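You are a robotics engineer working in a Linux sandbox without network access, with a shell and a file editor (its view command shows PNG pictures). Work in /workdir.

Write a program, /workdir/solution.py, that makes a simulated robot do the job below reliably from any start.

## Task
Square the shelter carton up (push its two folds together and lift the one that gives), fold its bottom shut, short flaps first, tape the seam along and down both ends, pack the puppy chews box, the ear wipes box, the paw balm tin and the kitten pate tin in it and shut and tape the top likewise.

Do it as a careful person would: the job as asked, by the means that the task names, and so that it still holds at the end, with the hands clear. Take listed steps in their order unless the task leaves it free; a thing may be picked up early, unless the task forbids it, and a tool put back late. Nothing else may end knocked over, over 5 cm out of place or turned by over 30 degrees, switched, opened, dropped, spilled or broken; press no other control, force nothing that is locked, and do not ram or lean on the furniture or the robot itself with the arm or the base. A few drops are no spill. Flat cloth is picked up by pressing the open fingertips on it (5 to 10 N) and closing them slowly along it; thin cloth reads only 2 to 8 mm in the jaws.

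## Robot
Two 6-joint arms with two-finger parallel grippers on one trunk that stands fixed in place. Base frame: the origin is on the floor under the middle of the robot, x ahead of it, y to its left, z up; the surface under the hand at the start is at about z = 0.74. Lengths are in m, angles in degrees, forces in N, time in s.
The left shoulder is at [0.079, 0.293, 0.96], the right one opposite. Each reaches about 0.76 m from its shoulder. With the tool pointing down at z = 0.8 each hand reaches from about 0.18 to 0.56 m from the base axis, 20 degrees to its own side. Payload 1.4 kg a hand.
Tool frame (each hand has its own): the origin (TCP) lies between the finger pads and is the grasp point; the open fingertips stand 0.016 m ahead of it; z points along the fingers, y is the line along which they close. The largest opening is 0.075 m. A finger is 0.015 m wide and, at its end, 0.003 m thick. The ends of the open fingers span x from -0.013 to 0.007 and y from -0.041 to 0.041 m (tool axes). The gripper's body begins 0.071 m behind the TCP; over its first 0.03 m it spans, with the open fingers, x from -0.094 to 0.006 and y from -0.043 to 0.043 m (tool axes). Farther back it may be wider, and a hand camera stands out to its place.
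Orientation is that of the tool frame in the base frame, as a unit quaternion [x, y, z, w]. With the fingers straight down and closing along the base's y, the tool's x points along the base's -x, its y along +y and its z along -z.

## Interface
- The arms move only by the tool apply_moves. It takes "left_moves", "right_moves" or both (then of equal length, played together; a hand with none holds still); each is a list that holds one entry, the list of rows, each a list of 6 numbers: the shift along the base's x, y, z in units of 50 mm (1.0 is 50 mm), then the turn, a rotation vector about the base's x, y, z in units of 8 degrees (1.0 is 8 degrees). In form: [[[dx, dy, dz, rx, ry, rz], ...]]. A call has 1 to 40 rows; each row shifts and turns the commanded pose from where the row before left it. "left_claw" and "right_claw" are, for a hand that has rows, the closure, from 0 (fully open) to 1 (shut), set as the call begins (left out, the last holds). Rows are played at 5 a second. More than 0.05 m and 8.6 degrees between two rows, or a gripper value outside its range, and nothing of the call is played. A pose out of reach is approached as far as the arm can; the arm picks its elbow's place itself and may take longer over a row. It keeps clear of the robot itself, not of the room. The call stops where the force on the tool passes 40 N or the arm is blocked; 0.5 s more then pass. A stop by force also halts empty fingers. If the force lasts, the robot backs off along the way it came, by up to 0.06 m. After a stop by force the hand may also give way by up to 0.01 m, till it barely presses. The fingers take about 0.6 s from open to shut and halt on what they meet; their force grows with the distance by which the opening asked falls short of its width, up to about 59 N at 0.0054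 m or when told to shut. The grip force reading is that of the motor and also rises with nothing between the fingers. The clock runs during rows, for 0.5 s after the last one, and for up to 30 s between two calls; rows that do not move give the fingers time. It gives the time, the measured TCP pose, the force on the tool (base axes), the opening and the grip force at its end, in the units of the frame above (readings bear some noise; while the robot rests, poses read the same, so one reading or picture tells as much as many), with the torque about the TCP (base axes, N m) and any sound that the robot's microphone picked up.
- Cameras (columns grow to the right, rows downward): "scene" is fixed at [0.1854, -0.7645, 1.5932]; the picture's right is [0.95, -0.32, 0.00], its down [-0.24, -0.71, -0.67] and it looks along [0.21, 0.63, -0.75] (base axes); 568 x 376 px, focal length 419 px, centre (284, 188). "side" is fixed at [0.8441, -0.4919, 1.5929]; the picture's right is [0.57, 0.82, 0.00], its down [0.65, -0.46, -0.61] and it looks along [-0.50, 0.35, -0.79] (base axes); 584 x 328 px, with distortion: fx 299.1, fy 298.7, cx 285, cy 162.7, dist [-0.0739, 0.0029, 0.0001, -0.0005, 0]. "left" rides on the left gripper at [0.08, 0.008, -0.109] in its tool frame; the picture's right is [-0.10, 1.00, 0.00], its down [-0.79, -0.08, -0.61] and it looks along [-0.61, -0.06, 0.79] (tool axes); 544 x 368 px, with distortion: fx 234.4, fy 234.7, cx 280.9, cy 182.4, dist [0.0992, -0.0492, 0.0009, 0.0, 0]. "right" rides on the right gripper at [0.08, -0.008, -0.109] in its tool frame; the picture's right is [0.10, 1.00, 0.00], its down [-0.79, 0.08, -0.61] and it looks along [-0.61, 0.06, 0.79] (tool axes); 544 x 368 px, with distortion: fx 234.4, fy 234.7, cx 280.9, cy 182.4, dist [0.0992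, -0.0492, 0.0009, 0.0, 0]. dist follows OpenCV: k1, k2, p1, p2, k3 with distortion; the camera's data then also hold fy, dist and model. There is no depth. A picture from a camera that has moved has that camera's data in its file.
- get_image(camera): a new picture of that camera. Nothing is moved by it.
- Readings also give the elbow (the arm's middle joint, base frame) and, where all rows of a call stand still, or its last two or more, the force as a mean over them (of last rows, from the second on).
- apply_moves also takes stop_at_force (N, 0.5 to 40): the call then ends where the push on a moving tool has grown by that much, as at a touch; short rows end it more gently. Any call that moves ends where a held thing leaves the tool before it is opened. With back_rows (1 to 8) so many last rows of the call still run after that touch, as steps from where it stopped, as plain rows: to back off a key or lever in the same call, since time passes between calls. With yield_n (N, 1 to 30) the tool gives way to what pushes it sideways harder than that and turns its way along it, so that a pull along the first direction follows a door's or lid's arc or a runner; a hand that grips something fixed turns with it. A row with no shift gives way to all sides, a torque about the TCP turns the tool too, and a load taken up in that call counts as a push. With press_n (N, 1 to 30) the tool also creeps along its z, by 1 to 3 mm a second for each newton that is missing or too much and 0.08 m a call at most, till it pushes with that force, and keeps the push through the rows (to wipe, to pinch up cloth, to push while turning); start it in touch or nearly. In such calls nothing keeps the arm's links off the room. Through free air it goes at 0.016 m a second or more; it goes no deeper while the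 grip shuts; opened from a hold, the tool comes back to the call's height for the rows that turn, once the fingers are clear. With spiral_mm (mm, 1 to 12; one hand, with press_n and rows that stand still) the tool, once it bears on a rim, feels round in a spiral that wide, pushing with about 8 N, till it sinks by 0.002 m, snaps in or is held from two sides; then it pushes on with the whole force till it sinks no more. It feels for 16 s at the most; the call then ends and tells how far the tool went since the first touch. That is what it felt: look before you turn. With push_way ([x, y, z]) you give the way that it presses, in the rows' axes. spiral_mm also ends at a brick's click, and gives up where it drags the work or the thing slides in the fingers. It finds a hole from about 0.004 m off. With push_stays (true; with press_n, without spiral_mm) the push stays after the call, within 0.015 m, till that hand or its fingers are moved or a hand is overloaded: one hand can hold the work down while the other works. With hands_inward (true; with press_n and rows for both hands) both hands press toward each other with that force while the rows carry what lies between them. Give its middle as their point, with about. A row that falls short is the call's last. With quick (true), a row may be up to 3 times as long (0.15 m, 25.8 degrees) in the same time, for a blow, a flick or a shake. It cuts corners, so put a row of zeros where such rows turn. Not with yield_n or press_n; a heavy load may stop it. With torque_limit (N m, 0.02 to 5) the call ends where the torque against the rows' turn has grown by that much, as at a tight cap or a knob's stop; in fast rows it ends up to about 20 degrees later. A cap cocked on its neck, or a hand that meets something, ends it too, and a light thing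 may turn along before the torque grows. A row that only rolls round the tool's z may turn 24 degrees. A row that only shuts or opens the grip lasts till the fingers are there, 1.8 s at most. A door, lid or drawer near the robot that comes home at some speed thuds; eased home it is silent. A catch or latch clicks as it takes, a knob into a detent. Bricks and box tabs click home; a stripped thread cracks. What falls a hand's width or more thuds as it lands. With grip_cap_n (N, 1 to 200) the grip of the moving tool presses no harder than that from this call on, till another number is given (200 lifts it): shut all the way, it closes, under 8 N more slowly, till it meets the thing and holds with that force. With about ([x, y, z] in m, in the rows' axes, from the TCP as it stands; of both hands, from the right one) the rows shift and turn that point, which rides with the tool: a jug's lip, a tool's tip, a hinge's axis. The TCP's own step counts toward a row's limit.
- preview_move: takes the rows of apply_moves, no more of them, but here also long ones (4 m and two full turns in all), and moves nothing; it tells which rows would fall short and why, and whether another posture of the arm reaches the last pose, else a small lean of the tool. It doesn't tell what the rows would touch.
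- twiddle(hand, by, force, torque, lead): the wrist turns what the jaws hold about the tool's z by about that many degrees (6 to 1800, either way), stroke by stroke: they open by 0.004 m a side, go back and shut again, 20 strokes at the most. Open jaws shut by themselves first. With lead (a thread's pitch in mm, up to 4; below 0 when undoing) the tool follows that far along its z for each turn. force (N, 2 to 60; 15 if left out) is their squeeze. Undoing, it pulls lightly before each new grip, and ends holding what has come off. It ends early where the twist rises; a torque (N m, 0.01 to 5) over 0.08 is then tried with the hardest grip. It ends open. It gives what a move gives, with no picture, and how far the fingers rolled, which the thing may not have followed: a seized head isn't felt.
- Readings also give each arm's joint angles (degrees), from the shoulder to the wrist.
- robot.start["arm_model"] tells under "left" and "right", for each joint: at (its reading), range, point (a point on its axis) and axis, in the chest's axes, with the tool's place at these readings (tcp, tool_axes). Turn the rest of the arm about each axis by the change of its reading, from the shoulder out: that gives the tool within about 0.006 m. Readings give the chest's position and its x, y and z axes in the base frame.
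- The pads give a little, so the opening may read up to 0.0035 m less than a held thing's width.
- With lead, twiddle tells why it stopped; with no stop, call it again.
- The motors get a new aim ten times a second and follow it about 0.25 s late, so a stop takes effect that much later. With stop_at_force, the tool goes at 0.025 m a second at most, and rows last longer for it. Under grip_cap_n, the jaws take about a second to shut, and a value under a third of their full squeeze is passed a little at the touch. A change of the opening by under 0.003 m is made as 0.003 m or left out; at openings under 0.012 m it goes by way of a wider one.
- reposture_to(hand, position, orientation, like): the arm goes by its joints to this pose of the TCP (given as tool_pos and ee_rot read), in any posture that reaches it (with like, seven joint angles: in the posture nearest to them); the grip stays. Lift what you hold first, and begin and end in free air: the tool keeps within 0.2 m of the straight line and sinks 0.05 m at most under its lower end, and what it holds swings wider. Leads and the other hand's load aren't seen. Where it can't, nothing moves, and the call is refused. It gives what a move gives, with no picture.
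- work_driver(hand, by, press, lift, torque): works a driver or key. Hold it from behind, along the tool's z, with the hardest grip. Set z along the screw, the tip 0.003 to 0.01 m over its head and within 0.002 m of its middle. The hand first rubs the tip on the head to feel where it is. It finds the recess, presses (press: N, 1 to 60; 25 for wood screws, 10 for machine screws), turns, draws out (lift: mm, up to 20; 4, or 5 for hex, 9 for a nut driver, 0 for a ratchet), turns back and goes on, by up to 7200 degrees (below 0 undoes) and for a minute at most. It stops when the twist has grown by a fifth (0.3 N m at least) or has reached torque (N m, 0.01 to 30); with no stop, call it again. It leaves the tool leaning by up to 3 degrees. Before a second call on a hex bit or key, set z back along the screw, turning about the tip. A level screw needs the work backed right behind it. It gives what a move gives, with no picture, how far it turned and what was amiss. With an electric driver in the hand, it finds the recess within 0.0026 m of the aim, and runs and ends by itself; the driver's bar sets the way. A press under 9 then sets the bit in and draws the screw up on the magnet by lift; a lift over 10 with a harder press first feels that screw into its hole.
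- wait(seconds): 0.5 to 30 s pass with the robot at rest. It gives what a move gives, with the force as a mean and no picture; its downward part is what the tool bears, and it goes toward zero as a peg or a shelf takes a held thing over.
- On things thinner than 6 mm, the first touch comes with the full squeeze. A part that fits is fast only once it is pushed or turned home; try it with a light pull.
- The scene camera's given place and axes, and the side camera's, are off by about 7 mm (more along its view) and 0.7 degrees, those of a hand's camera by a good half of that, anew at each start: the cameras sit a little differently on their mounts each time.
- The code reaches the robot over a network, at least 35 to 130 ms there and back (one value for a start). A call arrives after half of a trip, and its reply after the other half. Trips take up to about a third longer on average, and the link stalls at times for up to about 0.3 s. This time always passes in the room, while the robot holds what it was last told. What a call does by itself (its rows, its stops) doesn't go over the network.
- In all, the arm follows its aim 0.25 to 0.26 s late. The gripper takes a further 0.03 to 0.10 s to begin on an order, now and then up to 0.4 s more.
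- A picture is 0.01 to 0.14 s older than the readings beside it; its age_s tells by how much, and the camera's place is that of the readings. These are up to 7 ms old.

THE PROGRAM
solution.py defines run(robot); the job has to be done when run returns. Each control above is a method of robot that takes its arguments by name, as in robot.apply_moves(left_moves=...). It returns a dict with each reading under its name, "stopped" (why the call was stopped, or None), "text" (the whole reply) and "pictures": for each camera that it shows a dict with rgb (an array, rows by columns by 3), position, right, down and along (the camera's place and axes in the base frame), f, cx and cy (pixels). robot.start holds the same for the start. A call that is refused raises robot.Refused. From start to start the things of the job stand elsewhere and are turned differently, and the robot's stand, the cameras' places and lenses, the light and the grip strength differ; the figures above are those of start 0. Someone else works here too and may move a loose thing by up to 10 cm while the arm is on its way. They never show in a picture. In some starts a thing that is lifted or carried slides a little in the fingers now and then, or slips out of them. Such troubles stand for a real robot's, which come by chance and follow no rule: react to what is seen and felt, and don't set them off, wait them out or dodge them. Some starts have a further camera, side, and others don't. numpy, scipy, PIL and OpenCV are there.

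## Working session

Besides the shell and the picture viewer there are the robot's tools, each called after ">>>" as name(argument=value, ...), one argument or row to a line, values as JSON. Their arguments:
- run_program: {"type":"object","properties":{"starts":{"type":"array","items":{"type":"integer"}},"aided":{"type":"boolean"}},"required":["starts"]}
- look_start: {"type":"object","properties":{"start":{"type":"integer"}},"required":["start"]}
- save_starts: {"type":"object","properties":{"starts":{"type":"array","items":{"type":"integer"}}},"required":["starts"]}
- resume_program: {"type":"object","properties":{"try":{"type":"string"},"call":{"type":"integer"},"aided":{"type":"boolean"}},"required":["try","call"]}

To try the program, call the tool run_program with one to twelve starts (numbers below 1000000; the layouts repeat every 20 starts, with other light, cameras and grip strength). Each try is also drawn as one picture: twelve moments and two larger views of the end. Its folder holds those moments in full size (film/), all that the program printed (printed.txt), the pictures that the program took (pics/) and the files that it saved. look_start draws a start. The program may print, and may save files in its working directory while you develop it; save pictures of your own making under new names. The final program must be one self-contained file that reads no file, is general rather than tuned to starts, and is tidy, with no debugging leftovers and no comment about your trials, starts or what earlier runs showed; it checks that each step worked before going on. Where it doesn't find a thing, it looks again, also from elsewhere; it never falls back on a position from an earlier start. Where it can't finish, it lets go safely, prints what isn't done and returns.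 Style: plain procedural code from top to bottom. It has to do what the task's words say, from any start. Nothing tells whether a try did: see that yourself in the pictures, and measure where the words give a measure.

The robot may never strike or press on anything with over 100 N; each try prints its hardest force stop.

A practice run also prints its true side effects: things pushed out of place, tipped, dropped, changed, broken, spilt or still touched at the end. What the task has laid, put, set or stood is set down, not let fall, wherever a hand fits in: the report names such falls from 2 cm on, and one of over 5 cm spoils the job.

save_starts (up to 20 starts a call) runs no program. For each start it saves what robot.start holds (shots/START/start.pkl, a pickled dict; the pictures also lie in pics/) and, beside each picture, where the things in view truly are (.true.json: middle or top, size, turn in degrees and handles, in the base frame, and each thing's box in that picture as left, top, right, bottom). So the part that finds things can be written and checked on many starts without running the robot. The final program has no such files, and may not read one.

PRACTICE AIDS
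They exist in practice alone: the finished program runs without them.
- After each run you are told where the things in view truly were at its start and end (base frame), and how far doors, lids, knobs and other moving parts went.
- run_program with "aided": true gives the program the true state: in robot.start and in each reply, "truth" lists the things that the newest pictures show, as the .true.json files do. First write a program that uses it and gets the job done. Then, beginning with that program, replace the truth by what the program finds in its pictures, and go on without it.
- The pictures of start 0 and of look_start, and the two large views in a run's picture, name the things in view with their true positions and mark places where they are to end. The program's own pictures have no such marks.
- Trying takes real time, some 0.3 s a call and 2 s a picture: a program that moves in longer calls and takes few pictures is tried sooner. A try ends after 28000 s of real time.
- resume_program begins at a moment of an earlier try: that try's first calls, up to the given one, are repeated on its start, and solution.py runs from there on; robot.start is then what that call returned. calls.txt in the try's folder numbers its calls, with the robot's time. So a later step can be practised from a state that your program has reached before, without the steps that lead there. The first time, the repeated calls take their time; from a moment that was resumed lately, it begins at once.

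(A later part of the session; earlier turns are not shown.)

```bash
cd /workdir && cat src/j_tape.py
```

```text
# ---------------------------------------------------------------- taping

END = HALF_LENGTH + CARD
TAIL = 0.052


def seam_point(carton, right, away, up):
    """A point given from the middle of the shut flaps' outer face."""
    along, across = seam_axes(carton)
    return carton['middle'] + right * along + away * across + (HALF_HEIGHT + CARD / 2 + up) * Z


def gun_at(carton, right, up, lean):
    """The gun's pose with its roller at a point of the seam and its handle leaning to the left.

    Low on the left wall it also cants away from the robot, which keeps the wrist off the trunk."""
    along = seam_axes(carton)[0]
    ahead, back = sin(lean) * along - cos(lean) * Z, cos(lean) * along + sin(lean) * Z
    point = seam_point(carton, right, 0, up)
    cant = np.interp(point[2] - TABLE, (0.055, 0.1), (8, 0)) * (right < 0)
    R = turn(-cant * along) @ np.column_stack([ahead, back, np.cross(ahead, back)])
    return point - R @ ROLLER, R


def rolling(carton, right, up, lean, leftward=0, down=0):
    return carrying_gun(*gun_at(carton, right, up, lean), -leftward * seam_axes(carton)[0] - down * Z)


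def roller_error(right, up):
    """By how much the roller is to the right of a point of the seam, beyond it and above it."""
    p, R = gun_in_hand()
    return np.array([*seam_axes(STATE['carton']), Z]) @ (p + R @ ROLLER - seam_point(STATE['carton'], right, 0, up))


def roll(steps, steadying=None):
    """Takes the roller through steps, making up what the soft arm leaves over in the directions in which the roller is free.

    Where the roller first presses on a face, it feels where that face is. The left hand may push against it meanwhile."""
    carton, felt, trim = STATE['carton'], STATE['felt'], STATE['trim']
    for right, up, lean, leftward, down in steps:
        pressed = np.array([leftward != 0, False, down > 1])
        for _ in range(3):
            aimed = dict(carton, middle=carton['middle'] + (felt + trim) @ [*seam_axes(carton), Z])
            ways = {'right': [rolling(aimed, right, up, lean, leftward, down)]}
            move(ways | {'left': [steadying(0.6 * leftward)]} if steadying else ways, step=0.006)
            error = roller_error(right, up) - felt
            if np.abs(error[~pressed]).max() < 0.0045 or np.abs(error * pressed).max() > 0.025:
                break
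            trim[~pressed] = np.clip(trim - 0.8 * np.clip(error, -0.012, 0.012), -0.02, 0.02)[~pressed]
        first = pressed & (felt == 0)
        felt[first] = np.clip(error - 0.0025 * X, -0.008, 0.008)[first]


def gauge_gun():
    """Measures with the left camera, from both sides of the seam, how the gun sits in the fingers."""
    p, R = gun_in_hand()
    pics = [look_from('left', p, around(p, atan(-R[1, 1], -R[0, 1]) + aside, 25, 0.28), claw=0)[0] for aside in (-25, 25)]
    pics = [located(dict(pic, held={hand: EMPTY for hand in SIDE})) for pic in pics]
    (place, axes), _, share = fit_parts(pics, GUN, p, R, vec(0.006, 0.001, 0.01, 0.1, 3, 0.1))
    if share > 0.3:
        p, R = tool('right')
        STATE['gun grasp'] = axes.T @ (p - place), axes.T @ R


def holding(carton, up, force=0, rightward=0):
    """The left hand with a finger on each long flap, near their left ends."""
    along = seam_axes(carton)[0]
    return touch('left', seam_point(carton, -0.085, 0, up), frame(-Z + tan(35) * along, -along), rightward * along - force * Z)


def hold_flaps():
    carton = STATE['carton']
    travel('left', holding(carton, 0.082), claw=0)
    move({'left': [holding(carton, 0.047), holding(carton, 0.03, 6)]}, step=0.01)
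    for up, force, claw in ((0.017, 11, 0.25), (0.005, 13, 0.5), (0.0, 13, 0.6)):
        move({'left': [holding(carton, up, force)]}, step=0.005, claw=claw, grip_cap_n=200)
    STATE['carton'] = with_flaps(carton, 90.0, 90.0)


def last_edge(lean):
    """The roller's steps to the left edge, round it without a load, and down the left wall."""
    r = ROLLER_RADIUS
    return [(-0.07, r, lean - 20, 0, 7), (0.006 - END, r, lean - 12, 0, 7), (0.006 - END, r + 0.002, lean - 10, 0, 0),
            (-END - r - 0.008, r + 0.002, lean - 4, 0, 0), (-END - r - 0.008, -0.011, lean, 0, 0),
            (-END - r, -0.011, lean, -7, 0.5), (-END - r, -TAIL, lean, -7, 0.5)]


def bracing(carton, style, up, force=0, rightward=0):
    """The shut left hand on the far flap, where it steadies the carton while the gun passes."""
    right, bearing, tilt, spin = style
    lean = turn(bearing * Z) @ seam_axes(carton)[0]
    return touch('left', seam_point(carton, right, 0.048, up), frame(tan(tilt) * lean - Z, -lean) @ turn(spin * Z),
                 rightward * seam_axes(carton)[0] - force * Z)


def brace_style(carton, lean):
    """The score and style of the best way to steady the carton; the robot keeps a wide gap between its arms."""
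    guns = np.vstack([placed(GUN_BALLS, *gun_at(carton, *step[:3])) for step in last_edge(lean)])
    arms = np.vstack([aimed_arm('right', rolling(carton, *step), HANDLE_WIDTH) for step in last_edge(lean)])
    walls = carton_boxes(carton)

    def score(style):
        pose = bracing(carton, style, 0.002)
        reach = min(ease('left', [pose, raised(pose, 0.03)], things=walls), freedom('left', bracing(carton, style, 0.002, 14)))
        if reach < 0:
            return reach - 9
        apart = ball_gap(aimed_arm('left', bracing(carton, style, 0.002, 14)), arms)
        return min(reach, ball_gap(arm_balls('left', *pose, 0.0), guns) / 0.022, (apart - 0.048) / 0.015, 3 - style[2] / 40 + 5 * style[0])

    return max((score(style), style) for style in itertools.product((-0.06, -0.03, 0.0), range(-80, 1, 10), (45, 52, 59, 66), range(-90, 31, 20)))


def lay_tape():
    """Holds the flaps shut and tapes up the right wall, along the seam and down the left wall."""
    r, lean = ROLLER_RADIUS, 54
    take_gun(1)
    move({'right': [carrying_gun(*raised(gun_in_hand(), 0.06))]})
    travel('right', rolling(STATE['carton'], END + r + 0.04, -TAIL + 0.01, -5))
    check_carton()
    gauge_gun()
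    hold_flaps()
    carton = STATE['carton']
    STATE.update(felt=np.zeros(3), trim=np.zeros(3))
    roll([(END + r + 0.012, -TAIL, -5, 0, 0), (END + r, -TAIL, -5, 7, 0), (END + r, -0.01, -5, 7, 0), (END + r + 0.003, -0.008, -5, 0, 0),
          (END + r, r, -5, 0, 0), (END - 0.01, r + 0.004, -5, 0, 0), (END - 0.01, r, -5, 0, 7), (0.05, r, 0, 0, 7), (0.0, r, 5, 0, 7)],
         functools.partial(holding, carton, 0, 13))
    p, R = tool('left')
    move({'left': [(p + 0.003 * Z, R), (p + 0.02 * Z, R)]}, step=0.005)
    move({'left': [(p + 0.06 * Z - 0.08 * seam_axes(carton)[0], R)]})
    rest('left')
    STATE['felt'][0] = 0
    roll(last_edge(lean)[:1])
    brace = functools.partial(bracing, carton, brace_style(carton, lean)[1])
    travel('left', brace(0.03), claw=1)
    move({'left': [brace(0.002), brace(0.002, 14)]}, step=0.008)
    roll(last_edge(lean)[1:] + [(-END - r - 0.012, -TAIL, lean, 0, 0)], functools.partial(brace, 0.002, 14))
    move({'left': [brace(0.002), brace(0.04)]}, step=0.01)
    rest('left')
    move({'right': [rolling(carton, -END - r - 0.03, 0.06, lean), rolling(carton, -END, 0.09, 20)]}, step=0.025)
    travel('right', carrying_gun(*raised(STATE['gun park'], 0.07)))
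    lay_gun(*STATE['gun park'])


def bare_spots(carton):
    """How many points of the seam, and of the end walls below it, look like the card beside them."""
    along, wall = seam_axes(carton)[0], seam_point(carton, END, 0, -0.03)
    eyes = [eye for eye in around(wall, heading(carton) - 105, 40, 0.24) if unit(eye - wall) @ along > 0.42]
    pics, count = STATE['last look'] + look_from('right', wall, eyes, claw=0), 0
    spots = [(right, 0, Z) for right in np.linspace(-0.095, 0.095, 15)]
    spots += [(side * END, -down, side * along) for side in (1, -1) for down in (0.012, 0.022, 0.032, 0.042)]
    for right, up, normal in spots:
        points = np.array([seam_point(carton, right, away, up) for away in (-0.012, 0.012, -0.045, 0.045)])
        contrasts = [abs(sample(pic[channel], project(pic, points)).ravel() @ [0.5, 0.5, -0.5, -0.5]) for pic in pics for channel in ('warm', 'light')
                     if unit(pic['eye'][0] - points[0]) @ normal > 0.3 and visible(pic, points).all()]
        count += max(contrasts, default=1) < 0.075
    return count


def tape_seam():
    for _ in range(3):
        lay_tape()
        carton = look_at_carton(STATE['carton'], with_flaps(STATE['carton'], long=50.0))
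        shut = carton[upper_end(carton)][:2].min() > 75
        if shut and bare_spots(carton) < 2:
            return
    if not shut:
        raise Failed('the tape does not hold the flaps')
    print(f'The tape holds the {upper_end(carton)} shut, but part of the seam still looks bare.')
```

```bash
cd /workdir && cat src/a_base.py src/b_move.py
```

```text
"""Sets the shelter carton up, tapes its bottom, packs the four goods and tapes its top.

Lengths are in metres, angles in degrees. The arms are calibrated against their cameras first; from
then on all poses are true poses in the base frame, and only move() and tool() deal with the readings.
"""
import contextlib
import functools
import itertools
import math

import cv2
import numpy as np
from scipy.spatial.transform import Rotation

X, Y, Z = np.eye(3)
SIDE = {'left': 1.0, 'right': -1.0}
OTHER = {'left': 'right', 'right': 'left'}
TABLE = 0.74
STATE = {}


class Failed(Exception):
    """A step could not be done."""


class NoPosture(Failed):
    """The arms cannot do a step where the things now are."""


class Slipped(Failed):
    """A thing has slipped out of the fingers."""


class Displaced(Failed):
    """The carton is no longer where it was seen."""


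# ---------------------------------------------------------------- geometry

def vec(*values):
    return np.array(values, float)


def unit(v):
    return v / np.linalg.norm(v, axis=-1, keepdims=True)


def sin(angle):
    return math.sin(math.radians(angle))


def cos(angle):
    return math.cos(math.radians(angle))


def tan(angle):
    return math.tan(math.radians(angle))


def atan(y, x):
    return math.degrees(math.atan2(y, x))


def wrap(angle, period=360):
    return (angle + period / 2) % period - period / 2


def turn(rotation):
    """The matrix of a rotation vector."""
    return cv2.Rodrigues(np.radians(rotation))[0]


def turn_between(start, end):
    return np.degrees(Rotation.from_matrix(end @ start.T).as_rotvec())


def frame(z, x):
    """Axes whose z is the given one and whose x lies nearest to the given one."""
    z = unit(z)
    x = unit(x - z * (x @ z))
    return np.column_stack([x, np.cross(z, x), z])


def nudged(p, R, change):
    """A pose shifted and turned in its own axes."""
    return p + R @ change[:3], R @ turn(change[3:])


def block(half, middle=0 * Z):
    return middle + half * np.array(list(itertools.product((-1, 1), repeat=3)))


def drum(radius, heights, middle=0 * Z):
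    return middle + np.array([(radius * cos(a), radius * sin(a), z) for a in range(0, 360, 15) for z in heights])


def solve(misfit, x, spread, rounds, trust=1.0):
    """Robust least squares for unknowns that are expected within spread of zero."""
    for _ in range(rounds):
        r = misfit(x)
        J = np.stack([(misfit(x + 1e-3 * d) - r) / 1e-3 for d in np.diag(spread)], 1)
        weight = trust / (1 + r * r)
        x = x - spread * np.linalg.solve((J.T * weight) @ J + np.eye(len(x)), J.T @ (weight * r) + x / spread)
    return x


# ---------------------------------------------------------------- arm model

Q_LOW = vec(-148, -88, 25, -88, 2, -118)
Q_HIGH = vec(173, 118, 175, 88, 178, 118)
UPPER, FORE, FORE_UP, WRIST, HAND, CRANK, FINGER = 0.264, 0.245, 0.06, 0.0739, 0.1664, 0.044, 0.016
SAG = vec(0, 0, 0, 0.45, 0.45, 0.45)
GIVE = vec(0.174, 0.174, 0.143, 4.18, 4.24, 5.21) + SAG


def chain(hand, q):
    """The tool's place and axes at these joint angles, with a point on each joint's axis and that axis."""
    s = SIDE[hand]
    root = vec(0.06, 0.3 * s, 0.96)
    R1 = turn(-s * q[0] * Z)
    R2 = R1 @ turn(q[1] * Y)
    R3 = R2 @ turn(q[2] * Y)
    R4 = R3 @ turn(q[3] * Y)
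    R = R4 @ turn(-s * (q[4] - 90) * X) @ turn(-s * q[5] * Z)
    shoulder = root + 0.02 * R1[:, 0]
    elbow = shoulder + UPPER * R2[:, 2]
    wrist = elbow + R3 @ [-FORE_UP, 0, FORE]
    knuckle = wrist + WRIST * R4[:, 2]
    points = np.array([root, shoulder, elbow, wrist, knuckle, knuckle])
    axes = np.array([-s * Z, R1[:, 1], R1[:, 1], R1[:, 1], -s * R4[:, 0], -s * R[:, 2]])
    return knuckle + R @ [CRANK, 0, HAND], R, points, axes


def joints_for(hand, p, R):
    """The joint angles of a tool pose; beyond the arm's length the elbow comes out below its limit."""
    s = SIDE[hand]
    w = p - R @ [CRANK, 0, HAND] - [0.06, 0.3 * s, 0.96]
    swing = atan(w[1], w[0])
    R = turn(-swing * Z) @ R
    pitch = (atan(R[0, 2], R[2, 2]) + 30) % 360 - 30
    R = turn(-pitch * Y) @ R
    side = atan(-R[1, 2], R[2, 2])
    R = turn(-side * X) @ R
    out, up = math.hypot(w[0], w[1]) - 0.02 - WRIST * sin(pitch), w[2] - WRIST * cos(pitch)
    fore = math.hypot(FORE, FORE_UP)
    stretch = (out * out + up * up - UPPER ** 2 - fore ** 2) / (2 * UPPER * fore)
    bend = math.degrees(math.acos(max(-1.0, min(1.0, stretch))))
    lift = atan(out, up) - atan(fore * sin(bend), UPPER + fore * cos(bend))
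    elbow = bend + atan(FORE_UP, FORE)
    return vec(-s * swing, lift, elbow, pitch - lift - elbow, 90 - s * side, -s * atan(R[1, 0], R[0, 0]))


def joint_torques(links, forces):
    """The torques that forces, each given with its point, put on the joints."""
    return sum((links[3] * np.cross(point - links[2], force)).sum(1) for force, point in forces)


def droop(hand, q):
    """How far the wrist's joints sag under the gripper's weight, unseen by the readings."""
    links = chain(hand, q)
    motor = links[2][4] + 0.05 * SIDE[hand] * links[3][4]
    body = links[0] + links[1] @ [-0.04, 0, -0.1]
    return SAG * joint_torques(links, [(-4.6 * Z, motor), (-3.9 * Z, links[2][4]), (-6.9 * Z, body)]) * [1, 1, 1, 1, 1, 0]


def read_pose(hand, reading):
    return np.array(reading[hand + '_tool_pos']), Rotation.from_quat(reading[hand + '_ee_rot']).as_matrix()


def motor_angles(hand, p, R):
    """The joint readings at which the tool truly has this pose."""
    arm = STATE['arms'][hand]
    q = joints_for(hand, p - arm['shift'], R)
    return q - arm['offsets'] - droop(hand, q)


def true_pose(hand, q):
    """The true pose of the tool at these joint readings."""
    arm = STATE['arms'][hand]
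    q = q + arm['offsets']
    p, R = chain(hand, q + droop(hand, q))[:2]
    return p + arm['shift'], R


def tool(hand):
    """Where the tool is now; the load that keeps the joints off their aim also bends them unseen."""
    q, aim = (joints_for(hand, *pose) for pose in (read_pose(hand, STATE['reading']), STATE['aim'][hand]))
    return true_pose(hand, q + (q - aim) * SAG / (GIVE - SAG))


def fingertip(hand):
    p, R = tool(hand)
    return p + FINGER * R[:, 2]


def opening(hand):
    return STATE['reading'][hand + '_gripper_width']


def margin(q):
    """Degrees left to the nearest joint limit."""
    return min((q - Q_LOW).min(), (Q_HIGH - q).min())


def loaded(hand, p, R, forces):
    """The pose to aim at so that the soft arm stands at p, R while it exerts forces, each at its point."""
    shift = STATE['arms'][hand]['shift']
    q = joints_for(hand, p - shift, R)
    if q[2] < Q_LOW[2]:
        return p, R
    p, R = chain(hand, q + GIVE * joint_torques(chain(hand, q), forces))[:2]
    return p + shift, R


def touch(hand, point, R, force=0 * Z):
    """The pose to aim at so that the fingertips press at point with this force."""
    return loaded(hand, point - FINGER * R[:, 2], R, [(force, point)])


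# ---------------------------------------------------------------- free space

def balls_along(a, b, radius_a, radius_b, count):
    return np.linspace([*a, radius_a], [*b, radius_b], count)


@functools.lru_cache(None)
def hand_balls(width):
    """Balls (x, y, z, radius) that cover the gripper and its camera, in the tool's frame."""
    parts = [balls_along((-0.044, 0, -0.12), (-0.044, 0, -0.166), 0.031, 0.031, 3),
             balls_along((0, 0, -0.125), (0.06, 0, -0.12), 0.008, 0.008, 4), [(0.085, 0, -0.118, 0.02)]]
    for s in (-1, 1):
        end, root = s * (width / 2 + 0.002), s * (width / 2 + 0.022)
        parts += [balls_along((0.001, end, 0.004), (-0.005, root, -0.063), 0.005, 0.009, 6),
                  balls_along((-0.014, end, 0.004), (-0.08, root, -0.064), 0.005, 0.009, 7),
                  balls_along((-0.009, s * 0.028, -0.086), (-0.079, s * 0.028, -0.086), 0.018, 0.018, 4)]
    return np.vstack(parts)


def placed(balls, p, R):
    return np.column_stack([balls[:, :3] @ R.T + p, balls[:, 3]])


def arm_balls(hand, p, R, width):
    """Balls that cover the whole arm at this tool pose."""
    _, _, (_, shoulder, elbow, wrist, knuckle, _), axes = chain(hand, joints_for(hand, p, R))
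    fore = wrist - elbow
    bend = elbow + 0.095 * fore + 0.222 * np.cross(fore, axes[2])
    motor = 0.068 * SIDE[hand] * axes[4]
    return np.vstack([placed(hand_balls(round(width, 3)), p, R),
                      balls_along(shoulder, elbow, 0.04, 0.045, 6)[1:], balls_along(bend, wrist, 0.042, 0.038, 7),
                      balls_along(knuckle + motor / 2, knuckle + motor, 0.036, 0.036, 2)])


def boxes(*items):
    """Boxes, each given by its middle, its axes as rows and its half sizes, gathered into three arrays."""
    return [np.array(part, float) for part in zip(*items)]


def box_gaps(balls, shape):
    """The gap between the balls and each of the boxes."""
    d = np.abs(np.einsum('bkj,nbj->nbk', shape[1], balls[:, None, :3] - shape[0])) - shape[2]
    return (np.linalg.norm(np.maximum(d, 0), axis=2) + np.minimum(d.max(2), 0) - balls[:, None, 3]).min(0)


def ball_gap(a, b):
    return (np.linalg.norm(a[:, None, :3] - b[:, :3], axis=2) - a[:, None, 3] - b[:, 3]).min()


TRUNK = [((0.045, 0, 0.868), np.eye(3), (0.115, 0.45, 0.025)), ((-0.045, 0, 1.3), np.eye(3), (0.04, 0.04, 0.42))]


# ---------------------------------------------------------------- moving

REST = vec(-55, 0, 85, 70, 90, 0)
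ROW_UNITS = vec(0.05, 0.05, 0.05, 8, 8, 8)
EMPTY = np.zeros((0, 4))


def play(rows, options):
    """Makes one call to the robot and keeps track of the hands' aims; tells whether all rows were played in full."""
    reading = STATE['reading'] = STATE['robot'].apply_moves(**options, **{f'{hand}_moves': [rows[hand]] for hand in rows})
    for hand in rows:
        p, R = STATE['aim'][hand]
        for row in np.array(rows[hand]) * ROW_UNITS:
            p, R = p + row[:3], turn(row[3:]) @ R
        if reading['stopped']:
            p, R = read_pose(hand, reading)
            p, R = touch(hand, p + FINGER * R[:, 2], R, -np.array(reading[hand + '_contact_force']))
            STATE['doubt'][hand] = 1
        STATE['aim'][hand] = p, R
    return not reading['stopped'] and not any('out of reach' in key for key in reading)


def holds(hand, width):
    return opening(hand) > width - 0.007 and STATE['reading'][hand + '_grip_force'] > 3


def move(ways, step=0.03, swing=7.0, pause=0, claw=None, **options):
    """Leads the hands through their lists of poses, in step with each other; tells whether they got through."""
    aims = {hand: [STATE['aim'][hand]] for hand in ways}
    for hand, way in ways.items():
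        for pose in way:
            q = motor_angles(hand, *pose)
            if margin(q) < -15:
                raise NoPosture(f'the {hand} hand cannot reach its next pose')
            aims[hand].append(chain(hand, np.clip(q, Q_LOW + 0.5, Q_HIGH - 0.5))[:2])
    legs = {hand: [np.r_[b[0] - a[0], turn_between(a[1], b[1])] for a, b in zip(way, way[1:])]
            for hand, way in aims.items()}
    rows = {hand: [] for hand in ways}
    for together in zip(*legs.values()):
        count = 1 + int(max(max(np.linalg.norm(leg[:3]) / step, np.linalg.norm(leg[3:]) / swing) for leg in together))
        for hand, leg in zip(legs, together):
            rows[hand] += [(leg / count / ROW_UNITS).tolist()] * count
    for hand in ways:
        rows[hand] += [[0.0] * 6] * pause
        if claw is not None:
            options[hand + '_claw'] = claw
    through = all(play({hand: rows[hand][first:first + 40] for hand in ways}, options)
                  for first in range(0, max(map(len, rows.values())), 40))
    load = STATE['load']
    if load and not holds(load['hand'], load['width']):
        raise Slipped(f"the {load['name']} slips out of the fingers")
    return through


def claw_for(width):
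    return 1 - min(width / 0.075, 1.0)


def grip(hand, claw, pause=3, **options):
    move({hand: []}, pause=pause, claw=claw, **options)


def take_up(hand, name, width, balls):
    """Notes that a hand has gripped a thing, which these balls cover."""
    p, R = tool(hand)
    STATE['held'][hand] = placed(balls, -R.T @ p, R.T)
    STATE['load'] = dict(hand=hand, name=name, width=width, origin=(p, R))
    del STATE['things'][name]


def release(spare):
    """Opens the fingers by this much on what they hold."""
    load, STATE['load'] = STATE['load'], None
    STATE['held'][load['hand']] = EMPTY
    grip(load['hand'], claw_for(load['width'] + spare))


def body(hand, p, R, width=0.0):
    """Balls that cover the arm and what it holds."""
    return np.vstack([arm_balls(hand, p, R, max(width, opening(hand))), placed(STATE['held'][hand], p, R)])


def route(hand, goal, width):
    """A free way by the joints from the hand's present aim to a pose, on which the fingers may open this wide."""
    start, end = joints_for(hand, *STATE['aim'][hand]), motor_angles(hand, *goal)
    other, shape = body(OTHER[hand], *tool(OTHER[hand])), boxes(*obstacles())

    def gaps(q):
        balls = body(hand, *true_pose(hand, q), width)
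        return np.r_[box_gaps(balls, shape), ball_gap(balls, other)]

    def line(corners, pace):
        return np.vstack([np.linspace(a, b, int(np.abs(b - a).max() / pace) + 2)[1:] for a, b in zip(corners, corners[1:])])

    ends = np.minimum(gaps(start), gaps(end))
    dice = np.random.default_rng(0)
    for attempt in range(1500):
        need = np.minimum(ends - 0.004, 0.035 if attempt < 500 else 0.015)
        shares = np.sort(dice.random((min(attempt, 1 + attempt // 300 % 2), 6)), 0)
        corners = start + (end - start) * shares + dice.normal(0, 6 + attempt % 300 / 12, shares.shape)
        corners = [start, *np.clip(corners, Q_LOW + 8, Q_HIGH - 8), end]
        if all((gaps(q) >= need).all() for q in itertools.chain(corners[1:-1], line(corners, 4))):
            return [true_pose(hand, q) for q in line(corners, 11)]
    raise Failed(f'the {hand} hand finds no free way')


def refine_aim(hand):
    """After a stop the robot's aim is known only roughly; it is averaged from where the hand comes to rest in free air."""
    (p, R), (place, axes), share = STATE['aim'][hand], read_pose(hand, STATE['reading']), STATE['doubt'][hand]
    STATE['aim'][hand] = p + share * (place - p), turn(share * turn_between(R, axes)) @ R
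    STATE['doubt'][hand] = share / (1 + share) * (share > 0.15)


def travel(hand, goal, claw=None):
    """Takes a hand through free air to a pose."""
    for _ in range(3):
        through = move({hand: route(hand, goal, 0 if claw is None else 0.075 * (1 - claw))}, step=0.045, swing=8.4, claw=claw)
        if through and STATE['doubt'][hand] and not len(STATE['held'][hand]):
            refine_aim(hand)
            move({hand: [goal]})
        p, R = tool(hand)
        if through or np.linalg.norm(p - goal[0]) < 0.012:
            return
        move({hand: [(p + 0.02 * (X + Z), R)]})
    raise Failed(f'the {hand} hand was stopped on its way')


def rest(hand):
    if np.abs(joints_for(hand, *STATE['aim'][hand]) - REST).max() > 1:
        travel(hand, true_pose(hand, REST))


def aimed_arm(hand, pose, width=0.0):
    """Balls that cover the arm where the robot itself reckons it to be when it is aimed at a pose."""
    return arm_balls(hand, *chain(hand, motor_angles(hand, *pose))[:2], width)


def freedom(hand, pose, width=0.0):
    """How freely the arm can be aimed at a pose: by its joint limits, and by the distance that it keeps from its trunk."""
    score = margin(motor_angles(hand, *pose)) / 8
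    return score if score < 0 else min(score, (box_gaps(aimed_arm(hand, pose, width), boxes(*TRUNK)).min() - 0.014) / 0.012)


def ease(hand, poses, width=0.0, things=()):
    """How well a hand can take all these poses: 1 or more with room to spare, below 0 not at all."""
    others, worst = boxes(*TRUNK, *STATE['room'], *things), np.inf
    for p, R in poses:
        worst = min(worst, freedom(hand, (p, R), width))
        if worst < 0:
            break
        balls = arm_balls(hand, p, R, width)
        worst = min(worst, box_gaps(balls[np.linalg.norm(balls[:, :3] - p, axis=1) > 0.05], others).min() / 0.008)
    return worst


def choose(options, score, what):
    """The first of the options that scores 1, else the best that is possible at all."""
    best, best_score = None, 0.1
    for option in options:
        value = score(option)
        if value >= 1:
            return option
        if value > best_score:
            best, best_score = option, value
    if best is None:
        raise NoPosture(f'no posture to {what}')
    return best
```

```bash
cd /workdir && cat src/i_carton.py src/k_run.py
```

```text
# ---------------------------------------------------------------- squaring and turning the carton

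CLAMP = 10


def together(poses, steps, **options):
    """Moves both hands through the poses that a function gives for each hand and step."""
    return move({hand: [poses(hand, *step) for step in steps] for hand in SIDE}, **options)


def approach(poses, *step):
    """Takes both hands, shut, through free air to their poses for a step on the carton."""
    for hand in SIDE:
        travel(hand, poses(hand, *step), claw=1)
    check_carton()


def fold_contacts(carton):
    """Where the flat carton's left fold is pushed, and the tools' axes for pushing the folds."""
    along, across = seam_axes(carton)
    axes = {'left': frame(-Z + tan(38) * along + tan(6) * across, -across),
            'right': frame(-Z - tan(30) * along + tan(10) * across, -across)}
    return vec(*carton['middle'][:2], TABLE) - (HALF_LENGTH + HALF_WIDTH * cos(carton['shear'])) * along + 0.02 * across, axes


def pushing_ease(flat):
    """How well both hands can push the folds of a flat carton that lies like this."""
    along, across = seam_axes(flat)
    left, axes = fold_contacts(flat)
    ways = {'left': [left, left + 0.06 * along + 0.15 * Z], 'right': [left + 0.385 * along, left + 0.2 * along + 0.16 * Z]}
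    poses = {hand: [touch(hand, point, axes[hand]) for point in way] for hand, way in ways.items()}
    gun = thing_boxes(GUN, *STATE['things'][GUN])
    rim = np.array([(*(flat['middle'] + u * along + v * across), 0) for u in (-0.185, 0.185) for v in np.linspace(-0.127, 0.127, 12)])
    return min(*(ease(hand, poses[hand]) / 1.3 for hand in SIDE), box_gaps(rim, boxes(STATE['room'][1], *gun)).min() / 0.02,
               box_gaps(arm_balls('right', *poses['right'][0], 0.0), boxes(*gun)).min() / 0.02)


def choose_bench():
    """Chooses where on the table the carton is squared up, and where it is folded, taped and packed."""
    edge, inward = STATE['edge'], STATE['inward']
    place = vec(0.41, -0.17, TABLE)
    depth = (place - edge) @ inward
    STATE['bench'] = bench = place + (np.clip(depth, 0.115, 0.215 - 0.1 * abs(inward[1])) - depth) * inward
    STATE['slew'] = np.interp(bench[0], (0.35, 0.39, 0.44, 0.49), (31, 37, 40, 41))
    changes = sorted(itertools.product((0, -2, 2, -4, -6), range(12), (0, -1, 1, -2, -3, -4, -5)), key=lambda change: np.abs(change) @ (1, 1, 2))
    flats = (on_its_way(STATE['carton'], bench + vec(x, y - 5, 0) / 100, 4 * yaw - 4, 0, 1) for x, y, yaw in changes)
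    STATE['flat place'] = choose(flats, pushing_ease, 'push the folds')


def make_room():
    """Moves goods out of the way of the carton and of the left hand."""
    flat, zones = STATE['flat place'], []
    for share in (0.3, 0.6, 1):
        sliding = on_its_way(STATE['carton'], flat['middle'], heading(flat), 0, share)
        zones.append((sliding['middle'], sliding['axes'].T, (0.19, 0.132, 0.1)))
    zones.append((flat['middle'] + flat['axes'] @ [-0.205, 0.035, 0], flat['axes'].T, (0.035, 0.04, 0.1)))
    zones += [(STATE['bench'], turn(yaw * Z).T, (0.1, 0.135, 0.1)) for yaw in (-5, 18, STATE['slew'])]
    for name in list(GOODS) * 3:
        p, R = STATE['things'][name]
        points = np.vstack([coloured_parts(name)[0][1] * shrink for shrink in ((1, 1, 1), (1, 0, 1), (0, 1, 1))]) @ R.T + p
        if box_gaps(np.column_stack([points, np.full(len(points), 0.004)]), boxes(*zones)).min() < 0:
            shift_good(name, p, zones)


def slide_flat():
    """Slides the flat carton, under the fingertips of both hands, to where its folds can be pushed."""
    start, flat = STATE['carton'], STATE['flat place']

    def poses(hand, share, up, force=0, style=None):
        away, forward, spin = style or styles[hand]
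        carton = on_its_way(start, flat['middle'], heading(flat), 0, share)
        point = carton['middle'] + carton['axes'] @ [-0.01 - 0.125 * SIDE[hand], away, 0.006 + up]
        return touch(hand, point, frame(vec(forward, -0.15 - 0.15 * SIDE[hand], -1), turn(spin * Z) @ -X), -force * Z)

    styles = {hand: choose(itertools.product((0, -0.04, 0.04), (0.1, -0.1, 0.3), (0, -40, 40)),
                           lambda style: ease(hand, [poses(hand, share, up, style=style) for share in (0, 1) for up in (0, 0.05)], things=things_about()),
                           'slide the carton') for hand in SIDE}
    approach(poses, 0, 0.05)
    together(poses, [(0, 0), (0, 0, 5)], step=0.012)
    together(poses, [(share, 0, 5) for share in np.linspace(0.2, 1, 5)], step=0.008)
    together(poses, [(1, 0), (1, 0.05)], step=0.01)


def settle(hand, pose):
    """Corrects the aim for what the joints' friction leaves over."""
    aim = pose[0]
    for _ in range(3):
        error = pose[0] - tool(hand)[0]
        if np.linalg.norm(error) > 0.0007:
            aim = aim + np.clip(error, -0.004, 0.004)
            move({hand: [(aim, pose[1])]})


def push_folds():
    """Pushes the two folds together, lifts the right one and bends the creases past square so that they stay."""
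    along, shear = seam_axes(STATE['carton'])[0], STATE['carton']['shear']
    left, axes = fold_contacts(STATE['carton'])

    def right_fold(angle):
        return left + 2 * HALF_LENGTH * along + 2 * HALF_WIDTH * (cos(angle) * along + sin(angle) * Z) + CARD * Z

    def beside(hand, height):
        return touch(hand, (left - 0.008 * along if hand == 'left' else right + 0.012 * along) + height * Z, axes[hand])

    def squeezing(hand, fold, force):
        if hand == 'left':
            return touch(hand, left - 0.003 * along + floor[hand] * Z, axes[hand], force * along - (2 + 0.1 * force) * Z)
        return touch(hand, fold + 0.002 * along, axes[hand], force * (unit(left - fold) if fold[2] > TABLE + 0.045 else -along))

    def overbending(hand, angle, force):
        lifted = tips['left'] + 0.213 * ((1 - cos(angle)) * along + sin(angle) * Z)
        push = force * unit(tips['right'] - lifted)
        return touch(hand, lifted, held[hand], push + 0.5 * Z) if hand == 'left' else touch(hand, tips[hand], held[hand], -push)

    def parting(hand, gap, height):
        return touch(hand, tips[hand] - SIDE[hand] * gap * along + height * Z * (hand == 'left'), held[hand])

    right = right_fold(shear) if shear >= 5 else right_fold(0) - CARD * Z
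    approach(beside, 0.06)
    together(beside, [(0.02,), (-0.003,)], step=0.015)
    floor = {hand: fingertip(hand)[2] - TABLE for hand in SIDE}
    if shear < 5:
        right = vec(*right[:2], TABLE + floor['right'] + 0.0065)
        ready = touch('right', right + 0.008 * along, axes['right'])
        move({'left': [squeezing('left', right, 0)], 'right': [ready]})
        settle('right', ready)
        for height, force in ((0, 3), (0, 8), (0.015, 14), (0.025, 20)):
            together(squeezing, [(right + height * Z, force)], step=0.006)
    else:
        together(squeezing, [(right - 0.003 * Z, 3)], step=0.006)
    together(squeezing, [(right_fold(angle), force) for angle, force in ((20, 15), (30, 12), (45, 9), (60, 7), (75, 6), (90, 6)) if angle > shear + 5],
             step=0.008)
    tips, held = {hand: fingertip(hand) for hand in SIDE}, {hand: tool(hand)[1] for hand in SIDE}
    together(overbending, [(angle, 6) for angle in (8, 16, 25, 34, 39)], step=0.008)
    together(overbending, [(angle, 5) for angle in (34, 25, 16, 8, 0)], step=0.01)
    together(parting, [(0.01, 0.004)], step=0.006)
    move({'right': [parting('right', 0.11, 0)]}, step=0.015)
    move({'left': [parting('left', 0.03, 0.1)]})
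    middle = STATE['carton']['middle'] + HALF_WIDTH * (cos(75) - cos(shear)) * along
    return grounded(dict(STATE['carton'], middle=middle, shear=75.0))


def square_up():
    flat = look_at_carton()
    for _ in range(4):
        for _ in range(2):
            if flat['shear'] < 5 and (pushing_ease(flat) < 0.6 or not stands_at(STATE['flat place']['middle'], heading(STATE['flat place']))):
                make_room()
                slide_flat()
                flat = look_at_carton(STATE['flat place'], flat)
        flat = look_at_carton(push_folds(), flat)
        if flat['shear'] > 62:
            return
    raise Failed('the carton does not open')


def on_its_way(carton, place, yaw, tip, share, lift=0.0):
    """The carton after this share of a carry to a place and heading, in which it is tipped away from the robot."""
    swing = turn(share * wrap(yaw - heading(carton)) * Z) @ turn(-share * tip * carton['axes'][:, 0])
    return grounded(dict(carton, middle=carton['middle'] + share * (place - carton['middle']), axes=swing @ carton['axes']), lift)


def clamping(hand, carton, rise, slant, pitch, gap, force=0):
    """The side of the shut fingertips against an end wall, level with the carton's centre of mass or higher by rise.

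    On a sheared carton the two hands press a little off that line, which squares it."""
    along, across = seam_axes(carton)
    inward = SIDE[hand] * along
    R = frame((sin(pitch) * across + cos(pitch) * Z) * cos(slant) + inward * sin(slant), cos(pitch) * across - sin(pitch) * Z)
    flaps = cos(carton['top'][FRONT]) - cos(carton['bottom'][FRONT])
    point = carton['middle'] + carton['axes'] @ [0, 0.011 * flaps, 0.0004 * SIDE[hand] * (carton['shear'] - 90)]
    point = point + rise * Z - inward * (HALF_LENGTH + CARD + gap + 0.003 * cos(slant))
    return touch(hand, point, R, force * (inward + 0.05 * Z))


def squared(carton):
    return dict(carton, shear=max(carton['shear'], 85))


def carrying_stages(carton, place, yaw, rolled):
    """The carton's poses in a carry, each with how far the hands have pitched by then.

    With rolled it is tipped a quarter turn: once its flaps have passed the trunk it is drawn nearer,
    set on its edge that many degrees early, and rolled down from there."""
    tip, stages = 90 if rolled else 0, []
    end = on_its_way(carton, place, yaw, tip, 1)
    nearer = -sin(rolled) * (end['middle'][2] - TABLE + 0.02) * seam_axes(end)[1]
    for share in np.linspace(0, 1, 9):
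        lifted = on_its_way(carton, place, yaw, tip - rolled, share, 0.02 if tip else 0.004)
        stages.append((shifted(lifted, max(0, 2 * share - 1) ** 1.3 * nearer), share * (tip - rolled)))
    return stages + [(on_its_way(stages[-1][0], place, yaw, rolled, share, -0.002), tip - rolled) for share in ((0, 0.5, 1) if tip else [0])]


def clamp_styles(start, place, yaw, rolled):
    """For each hand the score, rise, slant and pitch of its best hold for a carry."""
    stages = carrying_stages(squared(start), place, yaw, rolled)
    stages = [(carton, turned, things_about() + carton_boxes(carton)) for carton, turned in ((squared(start), 0), stages[-1], *stages[8:0:-2])]

    def score(hand, rise, slant, pitch):
        worst = 1.0
        for carton, turned, things in stages:
            poses = [clamping(hand, carton, rise, slant, pitch + turned, *press) for press in ((0, 0), (0.025, 0), (0, CLAMP))]
            worst = min(worst, ease(hand, poses[:2], things=things), 1.3 * freedom(hand, poses[2]))
            if worst < 0:
                break
        return worst

    best, rises = {}, [0 if rolled else max(0, TABLE + 0.085 - start['middle'][2])]
    for hand in SIDE:
        for style in itertools.product(rises, (34, 38, 30, 25), sorted(range(90, 195, 4), key=lambda pitch: abs(pitch - (125 if rolled else 155)))):
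            best[hand] = max(best.get(hand, (-np.inf,)), (score(hand, *style), *style))
            if best[hand][0] >= 1:
                break
    return best


def carry(place, yaw, rolled=0):
    """Takes the carton between the fingertips of both hands and sets it down at a place and heading.

    If the arms are held up on the way, they put it back; if it slides out, they part at once."""
    start = STATE['carton']
    styles = clamp_styles(start, place, yaw, rolled)
    if min(styles.values())[0] < 0.1:
        raise NoPosture('no posture to carry the carton')
    stages = carrying_stages(start, place, yaw, rolled)

    def poses(hand, carton, turned, gap, force=0):
        return clamping(hand, carton, *styles[hand][1:3], styles[hand][3] + turned, gap, force)

    approach(poses, grounded(start, 0.01), 0, 0.025)
    together(poses, [(start, 0, 0.008), (start, 0, 0), (start, 0, 0, CLAMP)], step=0.007)
    guesses, passed, returning = [grounded(squared(stages[-1][0])), start], [(start, 0)], False
    while stages and np.linalg.norm(fingertip('right') - fingertip('left')) > 2 * HALF_LENGTH - 0.006:
        passed.append(stages.pop(0))
        if not together(poses, [(*passed[-1], 0, CLAMP)], step=0.008, swing=5) and not returning:
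            stages, returning = passed[-2::-1], True
    together(poses, [(*passed[-1], 0), (*passed[-1], 0.025)], step=0.008)
    look_at_carton(*sorted(guesses, key=lambda guess: np.linalg.norm(guess['axes'] - passed[-1][0]['axes'])))


def carrying_ease(start, place, yaw, rolled=0):
    """How well the carton can be carried to this place and heading, clear of what stands round it and of the table's edge."""
    rims = np.vstack([mark_points(panels(carton), MARKS[::3]) for carton, _ in carrying_stages(start, place, yaw, rolled)[2:]])
    clear = min(box_gaps(np.column_stack([rims, np.zeros(len(rims))]), boxes(STATE['room'][1], *TRUNK, *things_about())).min(),
                ((rims[rims[:, 2] < TABLE + 0.003] - STATE['edge']) @ STATE['inward']).min(initial=1) + 0.02 * (not rolled))
    return min(clear / 0.01, min(clamp_styles(start, place, yaw, rolled).values())[0]) if clear > 0 else -1


def tip_over():
    """Tips the carton a quarter turn away from the robot; if need be it is first put where the hands can do that."""
    before, bench = STATE['carton']['axes'][2], STATE['bench']
    goals = [(bench + x * X, yaw, rolled) for x in (0, 0.018, 0.036) for rolled in (24, 34) for yaw in (0, 7, -8, -16)]
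    starts = [(bench + vec(x, y, 0), yaw) for x, y in ((0, 0), (0.015, 0), (-0.02, 0), (0, 0.03)) for yaw in (-3, 2, 7, -10)]

    def from_there(start):
        there = on_its_way(STATE['carton'], *start, 0, 1)
        return carrying_ease(STATE['carton'], *start) * any(carrying_ease(there, *goal) > 0.55 for goal in goals)

    for _ in range(6):
        if STATE['carton']['shear'] < 62 and before[2] > 0.5:
            square_up()
        try:
            carry(*choose(goals, lambda goal: carrying_ease(STATE['carton'], *goal), 'tip the carton'))
        except NoPosture:
            carry(*choose(starts, from_there, 'tip the carton'))
        if STATE['carton']['axes'][2] @ before < 0.5:
            return
    raise Failed('the carton could not be turned')


def stands_at(place, yaw):
    return np.linalg.norm((STATE['carton']['middle'] - place)[:2]) < 0.02 and abs(wrap(heading(STATE['carton']) - yaw)) < 4


def stand_at(place, yaw):
    """Brings the carton to a place and heading, if need be in several carries."""
    for _ in range(6):
        if stands_at(place, yaw):
            return
        carton = STATE['carton']
        goals = [(place + x * X, yaw + rest * (heading(carton) - yaw)) for rest in (0, 0.4, 0.65) for x in (0, 0.012, -0.012)]
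        carry(*choose(goals, lambda goal: 2 * carrying_ease(carton, *goal), 'turn the carton'))
    raise Failed('the carton could not be turned')


# ---------------------------------------------------------------- folding the flaps

def on_flap(hand, hinge, inward, fold, reach, clear, R, force):
    """The fingertips on the outside of an upper flap that is folded this far."""
    along, push = cos(fold) * Z + sin(fold) * inward, cos(fold) * inward - sin(fold) * Z
    return touch(hand, hinge + reach * along - (CARD + clear) * push, R, force * push)


def with_flaps(carton, long=None, short=None):
    flaps = carton[upper_end(carton)]
    return carton | {upper_end(carton): np.r_[flaps[:2] if long is None else [long] * 2, flaps[2:] if short is None else [short] * 2]}


def push_short_flaps(deepest, seconds):
    """Pushes both short flaps in at once, and holds them far down for a while, so that they spring back to about level.

    The push begins with the side of the fingers, which does not slide on the card."""
    carton = STATE['carton']
    along, across = seam_axes(carton)
    outward = carton['axes'] @ [sin(carton['shear']), 0, -cos(carton['shear'])]

    def poses(hand, fold, force, clear=0.0, style=None):
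        forward, last_roll = style or styles[hand]
        tilt, roll = np.interp(fold, (110, 135, 165), (37, 30, 12)), np.interp(fold, (30, 75), (65, last_roll))
        inward = SIDE[hand] * outward
        R = frame(-cos(tilt) * Z + sin(tilt) * inward + forward * across, -cos(roll) * inward - sin(roll) * across)
        hinge = carton['middle'] - SIDE[hand] * HALF_LENGTH * along + (HALF_HEIGHT - CARD) * Z + (0.08 * forward - 0.024) * across * min(1, fold / 75)
        return on_flap(hand, hinge, inward, fold, 0.055, clear + np.interp(fold, (0, 60, 90, 150), (0.005, 0.001, 0.002, 0.006)), R, force)

    push = [(0, 0), (5, 1.5)] + [(fold, 3.5) for fold in range(15, deepest, 15)] + [(deepest, 4)]
    walls = things_about() + carton_boxes()[:6]
    styles = {hand: choose(itertools.product((0.15, 0.3, 0.0, 0.45, -0.15, 0.6), (27, 11, 42)),
                           lambda style: ease(hand, [poses(hand, fold, force, style=style) for fold, force in push[::-2] + [(0, 0)]], things=walls),
                           'fold the short flaps') for hand in SIDE}
    approach(poses, 0, 0, 0.03)
    together(poses, push, step=0.008, pause=5 * seconds)
    together(poses, [(fold, 0) for fold in (135, 110, 90, 70, 50, 20)], step=0.012)
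    return with_flaps(carton, short=85.0)


def push_long_flaps():
    """Creases both long flaps at once, unless they catch on the short ones; they spring back about half way."""
    carton = STATE['carton']
    along, across = seam_axes(carton)

    def poses(hand, fold, force, reach=0.062, clear=0.0, style=None):
        forward, slant = style or styles[hand]
        inward = SIDE[hand] * across
        R = frame(-Z + SIDE[hand] * tan(slant) * along + forward * across, -across)
        hinge = carton['middle'] - HALF_WIDTH * inward + HALF_HEIGHT * Z
        return on_flap(hand, hinge, inward, fold, reach, clear + np.interp(fold, (0, 60, 90), (0.014, 0.004, 0.001)), R, force)

    push = [(0, 0, 0.1, 0.01), (0, 0, 0.062, 0.01), (0, 0), (6, 2), (15, 5), (30, 6), (45, 6), (60, 6), (75, 6), (90, 6)]
    styles = {hand: choose(itertools.product((0.55, 0.4, 0.7), (36, 44, 52)),
                           lambda style: ease(hand, [poses(hand, *step, style=style) for step in push], things=things_about()),
                           'fold the long flaps') for hand in SIDE}
    approach(poses, *push[0])
    if together(poses, push[:7], step=0.008) and (fingertip('right') - fingertip('left')) @ across < 0.125:
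        together(poses, push[7:], step=0.008, pause=5)
        together(poses, [(70, 2), (50, 0)], step=0.01)
    together(poses, [(35, 0), (15, 0), (10, 0, 0.1)], step=0.01)
    return with_flaps(dict(carton, shear=89.0), long=44.0)


def fold_short_flaps():
    for _ in range(3):
        before = STATE['carton']
        carton = look_at_carton(push_short_flaps(*{'bottom': (160, 2), 'top': (148, 15)}[upper_end(before)]), before)
        if carton[upper_end(carton)][2:].min() > 65:
            return
    raise Failed('the short flaps do not stay folded')


def fold_long_flaps():
    for _ in range(3):
        before = STATE['carton']
        carton = look_at_carton(push_long_flaps(), before)
        if carton[upper_end(carton)][:2].min() > 35:
            return
        if carton[upper_end(carton)][:2].max() < 15:
            fold_short_flaps()
    raise Failed('the long flaps do not stay folded')


# ---------------------------------------------------------------- the job

def begin(robot):
    start = robot.start
    STATE.update(robot=robot, reading=start, things={}, load=None, held={hand: EMPTY for hand in SIDE},
                 aim={hand: read_pose(hand, start) for hand in SIDE}, doubt={hand: 0 for hand in SIDE},
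                 arms={hand: dict(offsets=np.zeros(6), shift=np.zeros(3)) for hand in SIDE},
                 mounts={name: np.zeros(6) for name in start['pictures']})


def job():
    """The steps of the job, each with its name."""
    def shut(end):
        return [(f'fold the short {end} flaps', fold_short_flaps), (f'fold the long {end} flaps', fold_long_flaps),
                ('turn the seam toward the gun', lambda: stand_at(STATE['bench'], STATE['slew'])), (f'tape the {end}', tape_seam)]

    return [('find the things', survey), ('lay the tape gun ready', park_gun), ('choose a place to work', choose_bench),
            ('make room', make_room), ('square the carton up', square_up), ('stand the carton bottom up', tip_over),
            *shut('bottom'), ('lay the carton on its side', tip_over), ('stand the carton upright', tip_over),
            *[(f'pack the {name}', functools.partial(pack, name)) for name in GOODS],
            *shut('top'), ('put the tape gun back', put_gun_back)]


def recover_load():
    """Finds what has slipped out of a hand; a good that has landed in the carton stays there."""
    hand, name = STATE['load']['hand'], STATE['load']['name']
    below = vec(*tool(hand)[0][:2], TABLE + 0.02)
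    release(0.008)
    move({each: [drawn_back(tool(each), np.clip(TABLE + 0.21 - tool(each)[0][2], 0, 0.16 if each == hand else 0.06))] for each in SIDE})
    STATE['things'][name] = below, np.eye(3)
    distance = np.linalg.norm((below - STATE['carton']['middle'])[:2])
    if distance < 0.25:
        look_at_carton()
    if distance < 0.13 and name in GOODS and upper_end(STATE['carton']) == 'top' and in_carton(name):
        del STATE['things'][name]
    else:
        look_at(name)


def attempt(step):
    """Does a step, and takes it up again if something slips or is moved meanwhile."""
    for _ in range(5):
        try:
            return step()
        except Slipped:
            recover_load()
        except Displaced:
            look_at_carton()
    return step()


def let_go(hand):
    """Puts back what a hand holds and takes it out of the way."""
    if len(STATE['held'][hand]):
        with contextlib.suppress(Slipped):
            travel(hand, raised(STATE['load']['origin'], 0.06))
            move({hand: [STATE['load']['origin']]}, step=0.015)
        release(0.02)
    move({hand: [raised(tool(hand), 0.04)]})
    rest(hand)


def run(robot):
    begin(robot)
    steps = job()
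    try:
        while steps:
            attempt(steps[0][1])
            steps.pop(0)
    except (Failed, robot.Refused) as trouble:
        print(f'Stopped: {trouble}. Not done: ' + ', '.join(name for name, _ in steps) + '.')
        for hand in SIDE:
            with contextlib.suppress(Failed, robot.Refused):
                let_go(hand)
```

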